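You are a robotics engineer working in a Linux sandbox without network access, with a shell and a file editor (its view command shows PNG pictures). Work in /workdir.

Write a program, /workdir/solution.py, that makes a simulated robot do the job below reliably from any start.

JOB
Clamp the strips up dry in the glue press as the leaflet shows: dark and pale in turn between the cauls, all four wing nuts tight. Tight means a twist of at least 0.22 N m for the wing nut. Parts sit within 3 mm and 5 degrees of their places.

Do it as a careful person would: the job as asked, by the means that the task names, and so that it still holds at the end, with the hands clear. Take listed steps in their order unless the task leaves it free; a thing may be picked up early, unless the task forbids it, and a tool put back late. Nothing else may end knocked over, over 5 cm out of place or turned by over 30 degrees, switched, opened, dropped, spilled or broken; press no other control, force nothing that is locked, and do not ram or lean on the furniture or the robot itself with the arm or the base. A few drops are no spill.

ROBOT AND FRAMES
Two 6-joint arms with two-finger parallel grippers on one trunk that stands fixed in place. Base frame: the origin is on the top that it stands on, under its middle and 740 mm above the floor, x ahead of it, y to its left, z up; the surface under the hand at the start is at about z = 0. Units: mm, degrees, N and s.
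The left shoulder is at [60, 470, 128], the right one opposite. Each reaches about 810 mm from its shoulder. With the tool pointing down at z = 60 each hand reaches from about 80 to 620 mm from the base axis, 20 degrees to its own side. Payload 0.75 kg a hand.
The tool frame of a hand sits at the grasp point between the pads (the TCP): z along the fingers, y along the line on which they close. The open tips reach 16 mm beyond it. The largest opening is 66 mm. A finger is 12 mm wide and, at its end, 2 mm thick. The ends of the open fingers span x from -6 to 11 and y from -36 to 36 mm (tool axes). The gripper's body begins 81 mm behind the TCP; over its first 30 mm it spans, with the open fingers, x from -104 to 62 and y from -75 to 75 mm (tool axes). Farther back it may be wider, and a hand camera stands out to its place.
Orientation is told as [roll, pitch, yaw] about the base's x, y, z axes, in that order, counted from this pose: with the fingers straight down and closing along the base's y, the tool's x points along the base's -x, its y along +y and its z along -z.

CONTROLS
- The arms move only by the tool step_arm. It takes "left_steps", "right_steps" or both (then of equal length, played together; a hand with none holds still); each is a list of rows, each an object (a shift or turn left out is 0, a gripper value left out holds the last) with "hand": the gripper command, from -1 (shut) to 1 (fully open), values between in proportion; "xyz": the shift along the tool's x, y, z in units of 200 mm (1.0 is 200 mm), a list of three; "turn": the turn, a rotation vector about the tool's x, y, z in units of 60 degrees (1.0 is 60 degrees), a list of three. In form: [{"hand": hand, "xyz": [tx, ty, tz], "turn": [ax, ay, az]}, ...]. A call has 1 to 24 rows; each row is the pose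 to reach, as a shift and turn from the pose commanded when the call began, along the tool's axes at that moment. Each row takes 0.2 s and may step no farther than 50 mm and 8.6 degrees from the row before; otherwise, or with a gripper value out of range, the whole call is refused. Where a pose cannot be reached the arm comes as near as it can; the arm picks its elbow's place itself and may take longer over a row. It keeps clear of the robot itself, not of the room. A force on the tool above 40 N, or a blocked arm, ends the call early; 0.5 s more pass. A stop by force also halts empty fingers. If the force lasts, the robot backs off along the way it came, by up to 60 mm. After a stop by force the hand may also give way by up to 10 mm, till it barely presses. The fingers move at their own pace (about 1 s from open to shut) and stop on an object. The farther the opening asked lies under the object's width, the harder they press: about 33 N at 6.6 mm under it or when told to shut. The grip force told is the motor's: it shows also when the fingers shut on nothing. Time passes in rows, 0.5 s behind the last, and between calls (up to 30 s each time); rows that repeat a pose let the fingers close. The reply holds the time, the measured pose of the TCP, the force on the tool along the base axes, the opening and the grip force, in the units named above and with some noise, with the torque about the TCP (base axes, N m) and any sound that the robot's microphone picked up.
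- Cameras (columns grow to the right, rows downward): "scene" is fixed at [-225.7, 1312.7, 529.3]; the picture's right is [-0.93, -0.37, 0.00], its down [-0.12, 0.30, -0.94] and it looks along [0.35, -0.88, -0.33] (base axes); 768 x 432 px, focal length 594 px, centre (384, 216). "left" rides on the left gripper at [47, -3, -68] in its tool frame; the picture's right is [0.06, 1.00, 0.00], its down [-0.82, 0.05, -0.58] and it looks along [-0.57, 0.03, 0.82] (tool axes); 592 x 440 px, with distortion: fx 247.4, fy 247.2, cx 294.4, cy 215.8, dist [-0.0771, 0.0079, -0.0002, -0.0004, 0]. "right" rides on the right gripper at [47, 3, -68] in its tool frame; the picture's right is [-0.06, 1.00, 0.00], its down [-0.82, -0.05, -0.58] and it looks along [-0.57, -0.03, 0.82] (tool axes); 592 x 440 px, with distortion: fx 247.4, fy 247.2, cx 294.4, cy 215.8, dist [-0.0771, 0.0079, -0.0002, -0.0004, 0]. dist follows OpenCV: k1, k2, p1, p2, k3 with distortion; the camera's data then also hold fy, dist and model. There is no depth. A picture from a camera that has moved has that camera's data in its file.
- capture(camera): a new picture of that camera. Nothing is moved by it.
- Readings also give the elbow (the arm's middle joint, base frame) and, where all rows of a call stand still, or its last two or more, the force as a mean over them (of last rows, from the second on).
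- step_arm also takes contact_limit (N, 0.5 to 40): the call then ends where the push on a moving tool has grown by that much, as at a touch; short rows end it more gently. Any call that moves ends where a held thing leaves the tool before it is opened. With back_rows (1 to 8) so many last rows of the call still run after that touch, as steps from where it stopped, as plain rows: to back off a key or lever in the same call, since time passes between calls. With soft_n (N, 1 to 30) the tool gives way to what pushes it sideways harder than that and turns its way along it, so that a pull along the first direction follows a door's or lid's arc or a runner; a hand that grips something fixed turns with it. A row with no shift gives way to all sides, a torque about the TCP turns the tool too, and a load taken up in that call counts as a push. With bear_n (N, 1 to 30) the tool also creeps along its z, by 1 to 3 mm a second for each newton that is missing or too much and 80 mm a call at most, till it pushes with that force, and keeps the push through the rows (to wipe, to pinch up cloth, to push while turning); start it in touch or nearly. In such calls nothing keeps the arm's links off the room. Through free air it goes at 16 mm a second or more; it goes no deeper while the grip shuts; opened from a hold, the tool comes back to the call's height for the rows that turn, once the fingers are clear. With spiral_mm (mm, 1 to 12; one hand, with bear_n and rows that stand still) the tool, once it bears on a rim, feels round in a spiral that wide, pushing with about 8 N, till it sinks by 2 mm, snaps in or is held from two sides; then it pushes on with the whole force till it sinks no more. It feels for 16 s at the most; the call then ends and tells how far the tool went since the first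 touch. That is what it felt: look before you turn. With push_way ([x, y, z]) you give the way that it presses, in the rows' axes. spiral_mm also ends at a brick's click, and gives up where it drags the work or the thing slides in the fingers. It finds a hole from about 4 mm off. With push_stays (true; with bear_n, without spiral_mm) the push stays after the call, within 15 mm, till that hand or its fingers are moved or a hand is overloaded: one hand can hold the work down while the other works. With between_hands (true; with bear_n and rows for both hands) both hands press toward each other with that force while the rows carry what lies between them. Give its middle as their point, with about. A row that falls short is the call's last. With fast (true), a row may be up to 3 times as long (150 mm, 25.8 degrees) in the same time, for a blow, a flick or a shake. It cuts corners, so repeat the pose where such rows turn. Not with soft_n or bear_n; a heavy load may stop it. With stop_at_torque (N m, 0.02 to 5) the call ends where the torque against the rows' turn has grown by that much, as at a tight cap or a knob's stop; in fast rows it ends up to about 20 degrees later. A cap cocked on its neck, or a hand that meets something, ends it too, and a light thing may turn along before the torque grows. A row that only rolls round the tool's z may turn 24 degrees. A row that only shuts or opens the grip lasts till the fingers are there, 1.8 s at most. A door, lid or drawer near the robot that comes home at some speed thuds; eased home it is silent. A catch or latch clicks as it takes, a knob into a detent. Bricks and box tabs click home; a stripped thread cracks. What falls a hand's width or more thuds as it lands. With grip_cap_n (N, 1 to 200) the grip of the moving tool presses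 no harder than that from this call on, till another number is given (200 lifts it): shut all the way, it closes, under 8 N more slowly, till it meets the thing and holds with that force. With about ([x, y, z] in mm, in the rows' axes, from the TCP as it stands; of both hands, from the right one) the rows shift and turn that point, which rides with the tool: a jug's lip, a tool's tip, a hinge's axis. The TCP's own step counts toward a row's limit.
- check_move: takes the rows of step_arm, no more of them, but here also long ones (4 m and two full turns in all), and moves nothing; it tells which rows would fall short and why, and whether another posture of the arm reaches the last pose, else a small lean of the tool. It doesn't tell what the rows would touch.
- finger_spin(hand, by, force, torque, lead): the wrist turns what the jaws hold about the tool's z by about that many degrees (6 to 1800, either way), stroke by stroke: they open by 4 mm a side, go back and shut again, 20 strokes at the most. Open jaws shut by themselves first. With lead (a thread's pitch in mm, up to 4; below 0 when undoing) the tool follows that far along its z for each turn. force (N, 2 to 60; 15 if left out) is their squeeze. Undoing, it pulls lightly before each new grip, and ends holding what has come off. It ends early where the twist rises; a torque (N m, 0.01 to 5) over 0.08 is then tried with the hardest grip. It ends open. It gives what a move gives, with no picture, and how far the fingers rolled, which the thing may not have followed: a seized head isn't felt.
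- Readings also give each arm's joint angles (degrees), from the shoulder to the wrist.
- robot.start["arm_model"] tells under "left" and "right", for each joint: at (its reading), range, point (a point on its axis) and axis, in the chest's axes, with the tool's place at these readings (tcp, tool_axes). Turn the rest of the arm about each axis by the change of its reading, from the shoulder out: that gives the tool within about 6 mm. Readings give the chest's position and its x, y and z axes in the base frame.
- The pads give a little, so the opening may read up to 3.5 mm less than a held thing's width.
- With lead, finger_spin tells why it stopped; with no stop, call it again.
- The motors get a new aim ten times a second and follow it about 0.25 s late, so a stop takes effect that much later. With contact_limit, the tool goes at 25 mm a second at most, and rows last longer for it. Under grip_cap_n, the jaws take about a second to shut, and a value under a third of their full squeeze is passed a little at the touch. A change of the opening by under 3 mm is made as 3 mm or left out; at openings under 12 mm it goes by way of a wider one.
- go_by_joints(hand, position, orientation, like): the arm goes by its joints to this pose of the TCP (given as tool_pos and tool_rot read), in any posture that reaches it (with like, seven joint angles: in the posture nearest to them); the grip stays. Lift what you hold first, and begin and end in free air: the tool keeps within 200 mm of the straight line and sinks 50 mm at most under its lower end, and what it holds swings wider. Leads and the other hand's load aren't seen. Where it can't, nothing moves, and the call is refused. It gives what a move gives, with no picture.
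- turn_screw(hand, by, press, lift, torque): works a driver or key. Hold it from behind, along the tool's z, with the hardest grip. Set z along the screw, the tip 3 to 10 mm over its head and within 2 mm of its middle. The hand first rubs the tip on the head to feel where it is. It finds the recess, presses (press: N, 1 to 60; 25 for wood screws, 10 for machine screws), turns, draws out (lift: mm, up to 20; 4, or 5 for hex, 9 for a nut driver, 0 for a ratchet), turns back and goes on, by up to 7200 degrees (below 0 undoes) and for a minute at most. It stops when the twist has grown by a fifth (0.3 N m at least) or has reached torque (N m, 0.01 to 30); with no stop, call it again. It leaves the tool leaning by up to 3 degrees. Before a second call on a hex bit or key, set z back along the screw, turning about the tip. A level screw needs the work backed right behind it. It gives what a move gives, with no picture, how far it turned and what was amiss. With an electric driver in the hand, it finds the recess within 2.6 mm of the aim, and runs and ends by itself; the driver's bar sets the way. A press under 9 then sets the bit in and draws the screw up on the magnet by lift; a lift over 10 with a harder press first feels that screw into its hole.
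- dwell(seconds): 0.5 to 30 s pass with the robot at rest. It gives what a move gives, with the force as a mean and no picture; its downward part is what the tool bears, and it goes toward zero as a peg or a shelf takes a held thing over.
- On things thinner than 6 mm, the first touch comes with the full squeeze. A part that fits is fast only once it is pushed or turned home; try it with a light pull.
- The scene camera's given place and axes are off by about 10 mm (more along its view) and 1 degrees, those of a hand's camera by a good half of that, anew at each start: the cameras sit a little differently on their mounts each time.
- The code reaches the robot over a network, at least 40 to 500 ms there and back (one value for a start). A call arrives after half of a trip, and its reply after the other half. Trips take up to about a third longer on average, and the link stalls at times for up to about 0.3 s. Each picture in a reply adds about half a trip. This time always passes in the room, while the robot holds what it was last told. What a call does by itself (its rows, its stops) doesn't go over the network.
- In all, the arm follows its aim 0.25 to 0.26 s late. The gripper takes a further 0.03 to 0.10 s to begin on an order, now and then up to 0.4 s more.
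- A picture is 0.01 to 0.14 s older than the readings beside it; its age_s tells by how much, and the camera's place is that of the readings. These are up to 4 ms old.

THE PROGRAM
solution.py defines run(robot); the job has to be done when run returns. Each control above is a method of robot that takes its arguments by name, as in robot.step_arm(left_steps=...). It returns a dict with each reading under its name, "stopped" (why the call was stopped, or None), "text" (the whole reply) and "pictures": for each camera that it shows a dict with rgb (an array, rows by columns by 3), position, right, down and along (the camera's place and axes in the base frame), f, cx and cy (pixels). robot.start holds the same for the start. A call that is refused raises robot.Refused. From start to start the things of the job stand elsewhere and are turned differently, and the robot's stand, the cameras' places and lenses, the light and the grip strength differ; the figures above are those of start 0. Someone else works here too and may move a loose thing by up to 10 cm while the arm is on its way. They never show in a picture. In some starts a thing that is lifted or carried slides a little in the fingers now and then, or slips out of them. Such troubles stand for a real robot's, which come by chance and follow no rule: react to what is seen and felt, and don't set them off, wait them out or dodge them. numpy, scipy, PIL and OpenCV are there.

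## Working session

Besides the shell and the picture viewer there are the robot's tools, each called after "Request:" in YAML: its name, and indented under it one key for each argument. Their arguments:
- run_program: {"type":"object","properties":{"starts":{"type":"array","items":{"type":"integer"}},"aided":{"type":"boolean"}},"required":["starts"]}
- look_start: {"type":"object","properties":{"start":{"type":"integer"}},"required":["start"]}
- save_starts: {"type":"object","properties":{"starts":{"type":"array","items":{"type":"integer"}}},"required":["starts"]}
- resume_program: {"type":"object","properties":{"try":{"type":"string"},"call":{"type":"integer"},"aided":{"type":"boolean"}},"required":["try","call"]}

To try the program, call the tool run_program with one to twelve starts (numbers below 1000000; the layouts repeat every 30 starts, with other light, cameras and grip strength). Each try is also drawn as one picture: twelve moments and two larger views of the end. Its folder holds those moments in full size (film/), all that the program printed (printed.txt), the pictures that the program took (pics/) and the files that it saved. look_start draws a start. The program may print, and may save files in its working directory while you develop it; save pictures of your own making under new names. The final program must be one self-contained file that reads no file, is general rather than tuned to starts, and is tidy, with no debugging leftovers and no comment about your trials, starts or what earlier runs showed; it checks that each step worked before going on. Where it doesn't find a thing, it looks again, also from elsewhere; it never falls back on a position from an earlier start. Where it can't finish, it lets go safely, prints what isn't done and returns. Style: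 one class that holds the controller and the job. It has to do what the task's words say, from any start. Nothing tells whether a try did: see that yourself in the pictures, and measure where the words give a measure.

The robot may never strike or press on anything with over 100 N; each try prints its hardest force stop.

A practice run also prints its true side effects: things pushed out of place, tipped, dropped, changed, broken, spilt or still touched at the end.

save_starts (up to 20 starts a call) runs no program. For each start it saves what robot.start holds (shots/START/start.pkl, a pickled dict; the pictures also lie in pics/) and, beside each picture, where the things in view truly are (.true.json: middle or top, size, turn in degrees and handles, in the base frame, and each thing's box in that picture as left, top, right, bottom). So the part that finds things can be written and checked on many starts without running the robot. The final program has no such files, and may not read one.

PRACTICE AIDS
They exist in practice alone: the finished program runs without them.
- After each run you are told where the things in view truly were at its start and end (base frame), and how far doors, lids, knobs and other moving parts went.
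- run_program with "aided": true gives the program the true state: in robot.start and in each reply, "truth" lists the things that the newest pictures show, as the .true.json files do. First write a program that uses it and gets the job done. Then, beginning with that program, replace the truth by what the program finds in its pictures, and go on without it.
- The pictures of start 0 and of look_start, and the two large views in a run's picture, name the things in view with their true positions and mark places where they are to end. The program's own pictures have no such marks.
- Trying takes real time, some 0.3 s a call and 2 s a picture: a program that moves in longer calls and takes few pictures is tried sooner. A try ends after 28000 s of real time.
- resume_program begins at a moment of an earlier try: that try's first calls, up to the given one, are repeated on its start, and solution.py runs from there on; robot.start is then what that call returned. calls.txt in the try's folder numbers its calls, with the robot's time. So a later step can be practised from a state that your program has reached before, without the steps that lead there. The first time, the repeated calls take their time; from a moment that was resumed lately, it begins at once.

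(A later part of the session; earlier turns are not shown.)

```bash
cd /workdir; cp -r src src_059; wc -l src/*; ls; ls runs | tail -20
```

```text
   192 src/p1_geometry.py
   258 src/p2_shapes.py
   254 src/p3_state.py
   193 src/p4_vision.py
   137 src/p5_motion.py
   150 src/p6_plan.py
   253 src/p7_find.py
   265 src/p8_handle.py
   306 src/p9_job.py
  2008 total
dev
job.py
pics
runs
shots
solution.py
src
src_028
src_038
src_046
src_055
src_059
start0
v
056_start20
056_start21
056_start22
056_start23
056_start24
056_start25
056_start26
056_start27
056_start28
056_start29
057_start26
058_start26
059_start30
059_start41
059_start42
059_start54
059_start55
059_start56
059_start57
059_start59
```

```bash
cd /workdir; cat src/p1_geometry* src/p2_shapes* src/p3_state*
```

```text
"""Clamp dark and pale strips up dry in the glue press.

The arms read their own place poorly, so the hand cameras do the measuring: the
edges of known shapes are fitted to each picture, and one Kalman filter holds the
errors of both arms and the poses of all parts.  Lengths are in mm, angles in
degrees, poses are 4 x 4 matrices, and a twist is a shift followed by a turn.
"""
import contextlib
import itertools
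import math
from types import SimpleNamespace

import cv2
import numpy as np
from scipy.ndimage import gaussian_filter1d
from scipy.spatial import ConvexHull
from scipy.spatial.transform import Rotation

RAD = math.pi / 180
UP = np.array([0.0, 0.0, 1.0])


class Trouble(Exception):
    """A step did not work; the message says which."""


class NoWay(Trouble):
    """A move could not be planned; nothing has moved."""


class Record(SimpleNamespace):
    """Plain data that is compared by identity."""

    __eq__, __ne__, __hash__ = object.__eq__, object.__ne__, object.__hash__


# ---------------------------------------------------------------- geometry

def frame(position=(0, 0, 0), turn=(0, 0, 0)):
    pose = np.eye(4)
    pose[:3, :3] = cv2.Rodrigues(np.asarray(turn, float) * RAD)[0]
    pose[:3, 3] = position
    return pose


def turned(x=0, y=0, z=0):
    return frame(turn=(x, y, z))


def shifted(pose, shift):
    pose = pose.copy()
    pose[:3, 3] += shift
    return pose


def twisted(pose, twist, pivot):
    """The pose turned about a point and shifted, all in its parent's frame."""
    return frame(pivot + twist[:3], twist[3:]) @ shifted(pose, -pivot)


def inverse(pose):
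    result = np.eye(4)
    result[:3, :3] = pose[:3, :3].T
    result[:3, 3] = -pose[:3, 3] @ pose[:3, :3]
    return result


def apply(pose, points):
    return np.asarray(points, float) @ pose[:3, :3].T + pose[:3, 3]


def turn_between(start, end):
    return Rotation.from_matrix(end[:3, :3] @ start[:3, :3].T).as_rotvec(degrees=True)


def blend(start, end, share):
    twist = np.r_[end[:3, 3] - start[:3, 3], turn_between(start, end)]
    return twisted(start, share * twist, start[:3, 3])


def size(vector):
    return float(np.linalg.norm(vector))


def unit(vector):
    return np.asarray(vector, float) / size(vector)


def heading(vector):
    return math.atan2(vector[1], vector[0]) / RAD


def lean(pose):
    """How far the z axis of a pose is from the vertical."""
    return math.acos(min(1.0, abs(pose[2, 2]))) / RAD


def lever(axes, origin, centre):
    """Matrix that restates a twist about origin, along axes, as one about centre."""
    matrix = np.zeros((6, 6))
    matrix[:3, :3] = matrix[3:, 3:] = axes
    matrix[:3, 3:] = np.cross(axes.T, centre - origin).T * RAD
    return matrix


def project(view, points):
    """Pixels of base-frame points; those out of the lens's field go far outside."""
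    local = apply(inverse(view.camera), points)
    depth = np.maximum(local[..., 2], 1.0)
    x, y = np.clip(local[..., 0] / depth, -3, 3), np.clip(local[..., 1] / depth, -3, 3)
    r = x * x + y * y
    k1, k2, p1, p2, k3 = view.distortion
    gain = 1 + r * (k1 + r * (k2 + r * k3))
    u = x * gain + 2 * p1 * x * y + p2 * (r + 2 * x * x)
    v = y * gain + 2 * p2 * x * y + p1 * (r + 2 * y * y)
    pixels = np.stack([u, v], -1) * view.focal + view.centre
    pixels[local[..., 2] < 10] = -1e3
    return pixels


def in_picture(view, pixels, border=5):
    return ((pixels > border) & (pixels < np.array(view.rgb.shape[1::-1]) - 1 - border)).all(-1)


def sample(image, pixels):
    pixels = pixels.astype(np.float32)
    return cv2.remap(image, pixels[..., 0], pixels[..., 1], cv2.INTER_LINEAR,
                     borderMode=cv2.BORDER_REPLICATE)


# -------------------------------------------------------------------- arms

UPPER_ARM, FOREARM, HAND_LENGTH = (60.0, 0.0, 300.0), 300.0, 200.0
REACH = 603.0
JOINT_LOW = np.array([-120, -100, 12, -120, 12, -170])
JOINT_HIGH = np.array([120, 67, 170, 120, 122, 170])
TOOL_DOWN = turned(y=180)
FLANGE = frame((HAND_LENGTH, 0, 0), (0, 90, 0))
PINCH = np.array([4.0, 0.0, 12.0])
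FINGERTIP = 15.5
OPEN = 66.0


def joint_frames(side, q):
    """Frames of the six joints and of the tool, seen from the shoulder."""
    links = [turned(z=-side * q[0]), turned(y=q[1]), frame(UPPER_ARM, (0, q[2] - 90, 0)),
             frame((FOREARM, 0, 0), (-side * q[3], 0, 0)), turned(y=q[4]),
             turned(x=-side * q[5]), FLANGE]
    return list(itertools.accumulate(links, np.matmul))


def joint_twists(side, frames, centre):
    """Twist about centre that one degree of each joint gives, one to a column."""
    axes = np.array([sign * pose[:3, axis] for pose, axis, sign in
                     zip(frames, (2, 1, 1, 0, 1, 0), (-side, 1, 1, -side, 1, -side))])
    origins = np.array([pose[:3, 3] for pose in frames[:6]])
    return np.hstack([np.cross(axes, centre - origins) * RAD, axes]).T


def joint_angles(side, tool):
    """Elbow-up joint angles for a tool pose seen from the shoulder, and the stretch."""
    x, y, z = tool[:3, 3] - HAND_LENGTH * tool[:3, 2]
    upper, crank = size(UPPER_ARM), math.atan2(UPPER_ARM[0], UPPER_ARM[2])
    stretch = math.sqrt(x * x + y * y + z * z)
    bend = math.acos(max(-1, min(1, (stretch ** 2 - upper ** 2 - FOREARM ** 2) / (2 * upper * FOREARM))))
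    swing = math.atan2(y, x)
    shoulder = (math.atan2(math.hypot(x, y), z) - crank
                - math.atan2(FOREARM * math.sin(bend), upper + FOREARM * math.cos(bend)))
    forearm = turned(z=swing / RAD) @ turned(y=(shoulder + bend + crank) / RAD - 90)
    wrist = forearm[:3, :3].T @ tool[:3, :3] @ FLANGE[:3, :3].T
    q = [-side * swing, shoulder, bend + crank, -side * math.atan2(wrist[1, 0], -wrist[2, 0]),
         math.acos(max(-1, min(1, wrist[0, 0]))), -side * math.atan2(wrist[0, 1], wrist[0, 2])]
    return np.array(q) / RAD, stretch


def joint_lag(side, q):
    """How far each joint sags under the arm's weight, and how far friction holds it back."""
    frames = joint_frames(side, q)
    masses = ((frames[2][:3, 3], 0.8), (frames[3][:3, 3], 0.5), (apply(frames[6], (-15, 0, -110)), 0.9))
    torque = np.zeros(6)
    for (point, mass), carried_by in zip(masses, (2, 3, 6)):
        torque[:carried_by] -= joint_twists(side, frames, point)[2, :carried_by] / RAD * mass * 9.81e-3
    sag = torque * (0, 0.11, 0.2, 0.5, 0.6, 0)
    friction = np.abs(torque) * (0, 0.07, 0.1, 0, 0.1, 0) + (0.2, 0.06, 0.08, 0.13, 0.08, 0.3)
    return sag, friction


def hand_pose(position, facing=0, tilt=0):
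    """Tool pose with the camera looking toward facing and the fingers tilted that way."""
    return frame(position, (0, 0, facing)) @ turned(y=-tilt) @ TOOL_DOWN


# ------------------------------------------------------------------ shapes
# An edge is a row of samples: point, tangent, the way to its darker side, weight.

def line(start, end, darker=(0, 0, 0), weight=1.0):
    start, end = np.array(start, float), np.array(end, float)
    length, tangent = size(end - start), unit(end - start)
    trim = min(1.5, length / 4)
    along = np.linspace(trim, length - trim, int(length) + 1)[:, None]
    return np.hstack([start + along * tangent, np.tile(np.r_[tangent, darker, weight], (len(along), 1))])


def ring(centre, radius, darker=0, weight=1.0):
    """A level circle; darker is 1 for its outside, -1 for its inside, 0 if unknown."""
    angles = np.linspace(0, 2 * math.pi, int(radius * 8), endpoint=False)
    out = np.c_[np.cos(angles), np.sin(angles), 0 * angles]
    return np.c_[centre + radius * out, np.cross(UP, out), darker * out, np.full(len(out), weight)]


def outline(length, width, z):
    a, b = length / 2, width / 2
    return ([line((-a, s * b, z), (a, s * b, z), (0, s, 0)) for s in (1, -1)]
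            + [line((s * a, -b, z), (s * a, b, z), (s, 0, 0), max(1, a / b / 2)) for s in (1, -1)])


def box(xs, ys, zs):
    return np.array(list(itertools.product(xs, ys, zs)), float)


def post(x, y, radius, zs):
    return np.array([(x + radius * math.cos(a), y + radius * math.sin(a), z)
                     for a in np.arange(12) * math.pi / 6 for z in zs])


def make_shape(solids, edges=(), rounds=(), spacing=5.0):
    """Convex solids given by their corners, sharp edges, and upright cones (x, y, r0, z0, r1, z1)."""
    hulls, cloud = [ConvexHull(corners) for corners in solids], []
    for hull in hulls:
        for a, b, c in hull.points[hull.simplices]:
            steps = np.linspace(0, 1, int(max(size(b - a), size(c - a), size(c - b)) / spacing) + 2)
            s, t = (grid.reshape(-1, 1) for grid in np.meshgrid(steps, steps))
            cloud.append((a + s * (b - a) + t * (c - a))[(s + t)[:, 0] < 1.001])
    cloud, corners = np.vstack(cloud), np.vstack(solids)
    cloud = cloud[np.unique(np.round(cloud / (0.7 * spacing)), axis=0, return_index=True)[1]]
    centre = (corners.min(0) + corners.max(0)) / 2
    return Record(planes=[np.unique(np.round(hull.equations, 4), axis=0) for hull in hulls],
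                  bounds=[(hull.min_bound, hull.max_bound) for hull in hulls],
                  corners=corners, cloud=np.vstack([cloud, corners]), centre=centre,
                  radius=np.linalg.norm(corners - centre, axis=1).max(),
                  edges=np.vstack([np.zeros((0, 10)), *edges]), rounds=rounds)


def resting(shape, attitude, yaws):
    """Poses in which a shape rests on the table with its middle over the origin."""
    pose = shifted(attitude, -apply(attitude, shape.centre))
    return [turned(z=yaw) @ shifted(pose, -apply(pose, shape.corners)[:, 2].min() * UP) for yaw in yaws]


def propped(shape, attitudes, step):
    """Poses in which a fallen shape has its foot on the table and leans on something else."""
    return [pose for attitude in attitudes for pose in resting(shape, attitude, range(0, 360, step))]


# Besides its solids and edges, a part has keys (the points that must meet their places), rests and props
# (its usual and its odd poses), a face (points that show its colour) and holds (point, facings, width).

def plank_shape(length, width, thickness, hole_at, hole):
    half = thickness / 2
    holes = [ring((s * hole_at, 0, half), hole, -1, 3) for s in (1, -1)]
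    shape = make_shape([box((-length / 2, length / 2), (-width / 2, width / 2), (-half, half))],
                       outline(length, width, half) + holes)
    shape.width, shape.thickness = width, thickness
    shape.keys = np.array([(hole_at, 0, -half), (-hole_at, 0, -half)])
    shape.rests = resting(shape, np.eye(4), range(0, 180, 3))
    shape.props = propped(shape, [turned(y=pitch) @ turned(x=roll) for pitch, roll in
                                  ((9, 0), (18, 0), (28, 0), (40, 0), (0, 25), (11, 22), (11, -22))], 4)
    shape.holds = [((share * length, 0, 0), (0, 180), width) for share in (0, -0.2, 0.2, -0.35, 0.35)]
    shape.face = box(np.linspace(-0.3, 0.3, 13) * length, np.linspace(-0.3, 0.3, 5) * width, [half])
    return shape


def nut_shape():
    wing = [(8, 11), (14.5, 22.5), (19.5, 23), (23, 19.5), (23, 11.5), (12, 3), (9, 2.5)]
    solids = [post(0, 0, 9, (0, 11))]
    edges = [ring((0, 0, z), radius, darker) for z in (0, 11) for radius, darker in ((9, 0), (4, -1))]
    for s in (1, -1):
        solids.append(np.array([(s * r, y, z) for r, z in wing for y in (2, -2)]))
        edges += [line((s * a[0], y, a[1]), (s * b[0], y, b[1])) for y in (2, -2) for a, b in zip(wing, wing[1:])]
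    shape = make_shape(solids, edges, [(0, 0, 9, 0, 9, 11)], 3.0)
    shape.keys = np.zeros((1, 3))
    shape.rests = resting(shape, np.eye(4), range(0, 180, 10))
    for tipped, rolled in ((90, 0), (90, 19), (90, -19), (120, 0)):
        shape.rests += resting(shape, turned(x=tipped) @ turned(z=rolled), range(0, 360, 12))
    shape.props = propped(shape, [turned(x=tipped) @ turned(z=rolled) for tipped in (35, 65, 115, 155)
                                  for rolled in (0, 45, 90, 135)], 20)
    shape.holds = ([((0, 0, 15.5), (90, 270), 46), ((0, 0, 5.5), (-30, 0, 30, 150, 180, 210), 18)]
                   + [((x, 0, 15), (0, 180), 4) for x in (-17, 17)])
    shape.face = np.vstack([post(0, 0, 6.5, [5.5]), box((-19, -15, 15, 19), [0], (12, 16))])
    return shape


def pin_shape():
    ends = np.vstack([post(0, 0, 3.4, (-51, 51)), post(0, 0, 5, (-45, 45))])
    shape = make_shape([ends], [ring((0, 0, -51), 3.5, 1, 3), ring((0, 0, 51), 3.5)],
                       [(0, 0, 5, -44, 5, 44), (0, 0, 3.5, -51, 5, -45), (0, 0, 5, 45, 3.5, 51)], 3.0)
    shape.keys = np.array([(0, 0, -51.0), (0, 0, 51.0)])
    shape.rests = resting(shape, turned(y=90), range(0, 180, 3)) + resting(shape, np.eye(4), [0])
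    shape.props = propped(shape, [turned(y=tipped) for tipped in (81, 71, 60, 48, 35, 20)], 5)
    shape.holds = [((0, 0, z), range(0, 360, 20), 10) for z in (0, -31, 31)]
    shape.face = box([0], [0], range(-30, 45, 4))
    return shape


def washer_shape():
    shape = make_shape([post(0, 0, 14, (-1.5, 1.5))],
                       [ring((0, 0, 1.5), 14, 1), ring((0, 0, 1.5), 4.3, -1, 2)], spacing=3.0)
    shape.keys = np.array([(0, 0, -1.5)])
    shape.rests = resting(shape, np.eye(4), [0])
    shape.props = propped(shape, [turned(y=tipped) for tipped in (20, 40, 60)], 30)
    shape.holds = [((0, 0, 0), range(0, 360, 15), 28)]
    shape.face = post(0, 0, 9, [1.5])
    return shape


def yawed(most, step):
    return [turned(z=yaw) for yaw in range(-most, most + 1, step)]


def finger_shape():
    """The finger on the tool's +y side, with the face of its tip at y = 0."""
    tip, knuckle = box((-1.3, 8.5), (0, 1.8), [FINGERTIP]), box((-22.2, 20.2), (5.7, 26.2), [-42])
    return make_shape([np.vstack([tip, knuckle]), np.vstack([knuckle, box((-33, 33), (2, 28), (-58, -84))])])


PRESS_TOP, STUD_TOP, RACK_TOP, HOLE_DEPTH = 28.0, 141.5, 18.0, 22.0
PIN_TOP, STACK_TOP, BATTEN_TOP, WASHER_TOP = 108.5, 112.0, 128.0, 131.0
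WING_SPAN, HUB, PITCH = 46.0, 18.0, 1.25
STUDS = [(x, y) for y in (64, -64) for x in (-42, 42)]
PIN_HOLES = [(0, 88), (0, -88)]
RACK_ROW = (93, 31, -31, -93)

PRESS = make_shape(
    [box((-62, 62), (-125, 125), (0, PRESS_TOP))] + [post(x, y, 4, (PRESS_TOP, STUD_TOP)) for x, y in STUDS],
    outline(124, 250, PRESS_TOP) + [ring((x, y, PRESS_TOP), 5.5, -1, 3) for x, y in PIN_HOLES]
    + [ring((x, y, PRESS_TOP), 4, -1, 3) for x in (48, -48) for y in (110, -110)],
    [(x, y, 4, PRESS_TOP + 3, 4, STUD_TOP - 2) for x, y in STUDS])
RACK = make_shape([box((-50, 50), (-160, 160), (0, RACK_TOP)), box((-33, -23), (-112, 112), (RACK_TOP, 26))],
                  outline(100, 320, RACK_TOP))
LEAFLET = make_shape(
    [np.vstack([box((0, 155), (-210, 210), (0, 6)), box((150, 155), (-210, 210), [266])])],
    [line((0, -210, 6), (0, 210, 6), (-1, 0, 0))]
    + [line((0, s * 210, 6), (75, s * 210, 136), (0, s, 0), 2) for s in (1, -1)], spacing=8.0)
MAST = make_shape([post(0, 0, 60, (0, 60)), np.vstack([post(0, 0, 35, [60]), post(-100, 0, 35, [500])])],
                  spacing=10.0)
ARM_FOOT = make_shape([post(0, 0, 115, (0, 22)), post(0, 0, 75, (22, 170))], spacing=10.0)
< truncated lines 347-395 >
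...rn np.where(hit, enter, np.inf), np.where(hit, leave, np.inf)


def visible(eye, points, bodies):
    """Which points are neither hidden by a body nor seen close past its outline."""
    seen = np.ones(len(points), bool)
    lengths = np.linalg.norm(points - eye, axis=1)
    for pose, shape in bodies:
        offset = apply(pose, shape.centre) - eye
        along = np.clip((points - eye) @ offset / lengths, 0, lengths)
        near = np.flatnonzero(seen & (offset @ offset - along * (2 * (points - eye) @ offset / lengths - along)
                                      < (shape.radius + 2) ** 2))
        local_eye, local = apply(inverse(pose), eye), apply(inverse(pose), points[near])
        for planes in shape.planes if len(near) else ():
            seen[near] &= (((1 - crossing(planes, local_eye, local, -0.3)[0]) * lengths[near] < 0.5)
                           & (crossing(planes, local_eye, local, 1.5)[1] > 1))
    return seen


def raised(shape, pose):
    """Whether this is a plank that is off the table, so that what lies round it may be brighter than itself."""
    return shape in (STRIP, CAUL, BATTEN) and pose[2, 3] > 12


def seen_from_above(shape, pose):
    """Points of a shape as seen from above, and what is expected of the layers of a view at them."""
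    eye = apply(inverse(pose), 1000 * UP)
    edges = np.vstack([shape.edges, *limbs(shape.rounds, eye)])
    edges = edges[visible(eye, edges[:, :3], [(np.eye(4), shape)])]
    edges = edges[::max(1, len(edges) // 120)]
    edges[:, 6:9] *= (edges[:, 9:] > 2.5) | (not raised(shape, pose))
    (tx, ty), darker = ((edges[:, k:k + 3] @ pose[:2, :3].T).T for k in (3, 6))
    either = ~edges[:, 6:9].any(1)
    wanted = np.c_[-darker.T, either * (ty * ty - tx * tx), either * -2 * tx * ty, 0 * tx]
    points, wanted = edges[:, :3], wanted * edges[:, 9:] / edges[:, 9].sum()
    if shape is PIN:
        # Any straight edge looks much like a pin, so its colour has to single it out.
        core = box([0], [0], range(-48, 49, 4))
        points, wanted = np.vstack([points, core]), np.vstack([0.4 * wanted, [np.eye(5)[4] / len(core)] * len(core)])
    return apply(pose, points), wanted


def gap_to(cloud, parts, most=30.0):
    """The least distance from a cloud of points to solids given as (pose, shape)."""
    gap = most
    for pose, shape in parts:
        offsets = cloud - apply(pose, shape.centre)
        local = apply(inverse(pose), cloud[np.einsum("ij,ij->i", offsets, offsets) < (shape.radius + most) ** 2])
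        for planes, (low, high) in zip(shape.planes, shape.bounds):
            margin = max(gap, 0)
            near = local[((local > low - margin) & (local < high + margin)).all(1)]
            if len(near):
                gap = min(gap, (near @ planes[:, :3].T + planes[:, 3]).max(1).min())
    return gap


# --------------------------------------------------------------------- job
# Spreads are standard deviations of a twist.

SLACK = np.array([0.4, 0.4, 0.4, 0.08, 0.08, 0.08])
GRAIN = np.array([0.06, 0.06, 0.06, 0.03, 0.03, 0.03])
LOOSE = (2, 2, 3, 7, 7, 4)
SLIPS = ((1.5, 0.3, 1.5, 1, 3, 1), (6, 0.5, 6, 2, 15, 2))
FAINT, SEEN, FAIR, SURE = 0.32, 0.45, 0.5, 0.62
HOVER, ASLANT = 45.0, 35.0
TIGHT, TWIST_PER_DEGREE = 0.36, 0.08
WHOLE_TABLE = (340, 0), (300, 680)
SMALL_PARTS = {PIN: "guide pin", WASHER: "washer", NUT: "wing nut"}
PLANKS = {"green caul": CAUL, "dark strip": STRIP, "pale strip": STRIP, "cross batten": BATTEN}
PLANK_COUNTS = {CAUL: 2, STRIP: 6, BATTEN: 2}
LAYERS = ["green caul"] + ["dark strip", "pale strip"] * 3 + ["green caul"]


def flat(shift, turn):
    """Spread of a thing that lies on a known level."""
    return np.array([shift, shift, 0.1, 0.03, 0.03, turn])


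def darkness(colour):
    """A measure that is greater for the dark, reddish wood than for the pale, yellowish one."""
    red, green, blue = colour
    return math.atan2(red - green, green - blue) / RAD - 30 * math.log((green + 1) / 100)


def part_name(shape, colour, dark_from):
    """What a thing of this shape and colour is; None if it is no part of the job."""
    red, green, blue = colour
    if shape in (WASHER, NUT):
        return SMALL_PARTS[shape] if red - blue < 0.3 * red else None
    if shape in (PIN, BATTEN):
        return SMALL_PARTS.get(shape, "cross batten") if red > blue + 15 else None
    if green > red:
        return "green caul"
    return "dark strip" if darkness(colour) > dark_from else "pale strip"


def stand_in(shape, placed=False):
    """A thing that is still being looked for."""
    return Record(shape=shape, slot=True, holder=None, placed=placed)


def make_grip(point, facing, tilt, width, opening, cost=0.0, play=0.0, about=np.eye(4), depth=0.0):
    """A tool pose in a thing's frame that pinches point, so much deeper; play is how far it may be raised."""
    tool = about @ hand_pose((0, 0, 0), facing, tilt)
    return Record(tool=shifted(tool, point - apply(tool, PINCH - depth * UP)), width=width, opening=opening,
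                  play=play, cost=cost)


def make_goal(pose, rise, spare=0.0, cost=0.0, final=True):
    """A place for a thing: it comes in from rise above it, and may be let go up to spare above it."""
    return Record(pose=pose, rise=rise, spare=spare, cost=cost, final=final)


def plank_grips(shape):
    return [make_grip((along, 0, low - shape.thickness / 2), facing, tilt, shape.width, shape.width + spare,
                      (tilt / 25) ** 2 + abs(along) / 15 + (11 - spare) / 4 + (low - 4) / 3, 6)
            for facing in (0, 180) for tilt in range(-30, 41, 5) for spare in (11, 6)
            for along in (0, -18, 18, -40, 40) for low in (4, 12)[:1 + (shape is BATTEN)]]


def touch_grips(shape, way):
    """The fingertips on a plank's upper face, spread along it or shut, to slide it this way without tipping it."""
    back, top = -6 * way[1], shape.thickness / 2 + FINGERTIP - PINCH[2]
    return ([make_grip((0, back, top), facing, tilt, 0, 40, (tilt / 25) ** 2)
             for facing in (90, 270) for tilt in range(-30, 41, 10)]
            + [make_grip((along, back, top + 1), facing, tilt, 0, 4, 3 + (tilt / 25) ** 2 + abs(along) / 10)
               for facing in range(0, 360, 30) for tilt in (-30, 0, 20, 40) for along in (0, -25, 25)])


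def pin_grips():
    """Near either end of a pin; with the fingers tilted back the camera would look along it."""
    return [make_grip((0, 0, end * 31), facing, tilt, 10, 26, (tilt / 30) ** 2 + 3 * (tilt < 0), 3.5,
                      turned(x=90 - 90 * end))
            for end in (1, -1) for facing in range(0, 360, 15) for tilt in (*range(-10, 41, 10), 55)]


def washer_grips():
    return [make_grip((0, 0, 0), facing, tilt, 28, 38, (tilt / 25) ** 2, 6.5)
            for facing in range(0, 360, 15) for tilt in range(0, 36, 5)]


def nut_grips():
    """Across the wing tips of a nut that stands."""
    return [make_grip((0, 0, 14.5), facing, tilt, WING_SPAN, WING_SPAN + 11, ((tilt - 10) / 25) ** 2, depth=5)
            for facing in (90, 270) for tilt in range(-30, 51, 5)]


def lying_grips(about):
    """Across the wing tips of a nut that lies, or over the ends of its hub; about is level, with x along the hub."""
    rolled, _, tipped = about[:3, 2] / RAD
    return ([make_grip((0, 0, 15.5), facing, tilt, WING_SPAN, WING_SPAN + 11, (tilt / 45) ** 4 + (rolled / 4) ** 2,
                       8, about, 4) for facing in (0, 180) for tilt in range(-35, 56, 5)]
            + [make_grip(5.5 * UP + 7 * about[:3, 2], facing, tilt, 11, 19 + abs(tipped) / 3,
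                         (tilt / 30) ** 2 + (tipped / 6) ** 2, 0, about)
               for facing in (90, 270) for tilt in range(-40, 51, 10)])


def just_lifting(ways):
    """Ways with the same grips that only lift a thing from where it lies."""
    return lambda thing: (ways(thing)[0], [make_goal(thing.pose, HOVER)])


def spare_grips(shape):
    """Every way of taking a part at all, for one that lies awkwardly."""
    return [make_grip(point, facing, tilt, width, width + spare, (11 - spare) / 4 + size(point - shape.centre) / 20, 7)
            for point, facings, width in shape.holds for facing in facings for tilt in range(-180, 180, 12)
            for spare in (11, 6)]


class GluePress:
    """Controls both arms and does the job."""

    def __init__(self, robot):
        self.robot = robot
        self.random = np.random.default_rng(0)
        self.cov = np.zeros((0, 0))
        self.blocks, self.things = [], []
        self.press, self.rack, self.dark_from = None, None, 44.0
        self.arms = [self.new_arm("left", 1), self.new_arm("right", -1)]

    # ------------------------------------------------------------ estimate

    def new_block(self, pose, spread, **more):
        """Six more unknowns for the filter: a pose in its parent's frame."""
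        block = Record(slot=slice(len(self.cov), len(self.cov) + 6), **more)
        self.cov = np.pad(self.cov, (0, 6))
        self.blocks.append(block)
        self.assume(block, pose, spread)
        return block

    def assume(self, block, pose, spread, pivot=(0, 0, 0)):
        """Start a block afresh; its twists turn about the pivot, given in its own frame."""
        block.pose, block.pivot = pose, np.array(pivot, float)
        self.cov[block.slot] = self.cov[:, block.slot] = 0
        self.doubt(block, spread)

    def doubt(self, block, spread):
        self.cov[block.slot, block.slot] += np.diag(np.square(spread))

    def new_thing(self, name, shape, pose, spread):
        thing = self.new_block(pose, spread, name=name, shape=shape, holder=None, placed=False, lost=False,
                               plan=None)
        self.things.append(thing)
        return thing

    def new_arm(self, name, side):
        start = self.robot.start
        read = self.read_tool(start, name)
        arm = Record(name=name, side=side, shoulder=frame((60, side * 470, 128)), offset=np.zeros(6),
                     width=start[name + "_width"], asked=OPEN, at_work=True, wall=588.0,
                     way=np.ones(6), trim=np.zeros((2, 6)), adrift=False, tried=[],
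                     told_mount=inverse(read) @ self.read_camera(start["pictures"][name]))
        arm.q = self.read_joints(arm, read)
        arm.joints = self.new_block(None, np.zeros(6))
        arm.base, arm.mount = self.new_block(arm.shoulder, GRAIN), self.new_block(arm.told_mount, GRAIN)
        arm.slack = self.new_block(np.eye(4), SLACK)
        self.doubt_arm(arm)
        # The hand starts out commanded level, and sags below that.
        arm.command = self.read_joints(arm, hand_pose(read[:3, 3] + 7.8 * UP, start[name + "_tool_rot"][2]))
        return arm

    def doubt_arm(self, arm):
        self.assume(arm.joints, None, (1.5, 1.5, 1.5, 3, 3, 3))
        self.assume(arm.base, arm.base.pose, (5, 5, 4, 0.4, 0.4, 0))
        self.assume(arm.mount, arm.mount.pose, (5, 5, 7, 0.5, 0.5, 0.5))

    @staticmethod
    def read_tool(reply, name):
        roll, pitch, yaw = reply[name + "_tool_rot"]
        return frame(reply[name + "_tool_pos"], (0, 0, yaw)) @ turned(y=pitch) @ turned(x=roll) @ TOOL_DOWN

    @staticmethod
    def read_camera(picture):
        axes = np.array([picture["right"], picture["down"], picture["along"]], float).T
        return frame(picture["position"], Rotation.from_matrix(axes).as_rotvec(degrees=True))

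    @staticmethod
    def read_joints(arm, read):
        return joint_angles(arm.side, inverse(arm.shoulder) @ read)[0]

    def note_joints(self, arm, q):
        """Take new joint readings; what the arm model leaves unexplained fades with the way gone."""
        keep = math.exp(-np.abs(q - arm.q).max() / 15)
        arm.q, arm.slack.pose = q, blend(np.eye(4), arm.slack.pose, keep)
        self.cov[arm.slack.slot] *= keep
        self.cov[:, arm.slack.slot] *= keep
        self.doubt(arm.slack, SLACK * math.sqrt(1 - keep ** 2))

    @staticmethod
    def tool(arm, q=None):
        """Where the tool truly is at these joint readings."""
        q = arm.q if q is None else q
        return arm.base.pose @ joint_frames(arm.side, q + arm.offset)[-1] @ arm.slack.pose

    def where(self, thing):
        return self.tool(thing.holder) @ thing.pose if thing.holder else thing.pose

    def held(self, arm):
        return next((thing for thing in self.things if thing.holder is arm), None)

    def influence(self, block, arm, centre):
        """How the filter's unknowns twist a block (riding on an arm, or not) about centre."""
        matrix, parent = np.zeros((6, len(self.cov))), np.eye(4)
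        if arm:
            frames = [arm.base.pose @ pose for pose in joint_frames(arm.side, arm.q + arm.offset)]
            parent = frames[-1] @ arm.slack.pose
            matrix[:, arm.joints.slot] = joint_twists(arm.side, frames, centre)
            matrix[:, arm.base.slot] = lever(np.eye(3), arm.base.pose[:3, 3], centre)
            matrix[:, arm.slack.slot] = lever(frames[-1][:3, :3], parent[:3, 3], centre)
        if block.slot:
            matrix[:, block.slot] = lever(parent[:3, :3], apply(parent @ block.pose, block.pivot), centre)
        return matrix

    def trial(self, view, thing):
        """Fit a thing to the arm's present view, within what the filter allows."""
        arm, pose = view.arm, self.where(thing)
        view.camera = self.tool(arm) @ arm.mount.pose
        pivot = apply(pose, thing.pivot)
        effect = self.influence(thing, thing.holder, pivot) - self.influence(arm.mount, arm, pivot)
        before = effect @ self.cov @ effect.T + np.diag(GRAIN ** 2)
        return Record(**vars(self.fit([view], thing, pose, pivot, before)), effect=effect, before=before)

    def learn(self, view, fit):
        gain = np.linalg.solve(fit.before, fit.effect @ self.cov).T
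        change = gain @ fit.twist
        self.cov -= gain @ (fit.before - fit.cov) @ gain.T
        self.cov = (self.cov + self.cov.T) / 2
        for block in self.blocks:
            if block.pose is not None:
                block.pose = twisted(block.pose, change[block.slot], apply(block.pose, block.pivot))
        for arm in self.arms:
            arm.offset = arm.offset + change[arm.joints.slot]
        view.camera = self.tool(view.arm) @ view.arm.mount.pose

    def measure(self, view, thing, least=SEEN, shifts=()):
        """Learn from a thing in a view if it matches; it may have moved by one of the shifts (spreads)."""
        cov, options = self.cov, []
        for rank, spread in enumerate([np.zeros(6), *shifts]):
            self.cov = cov.copy()
            self.doubt(thing, spread) if rank else None
            fit = self.trial(view, thing)
            share = min(1, (fit.count + 1) / (options[0][1].count + 1)) if rank else 1
            options.append((fit.match * share - 0.06 * rank, fit, self.cov))
        _, fit, self.cov = max(options, key=lambda option: option[0])
        if fit.match < least:
            self.cov = cov
            return None
        self.learn(view, fit)
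        return fit
```

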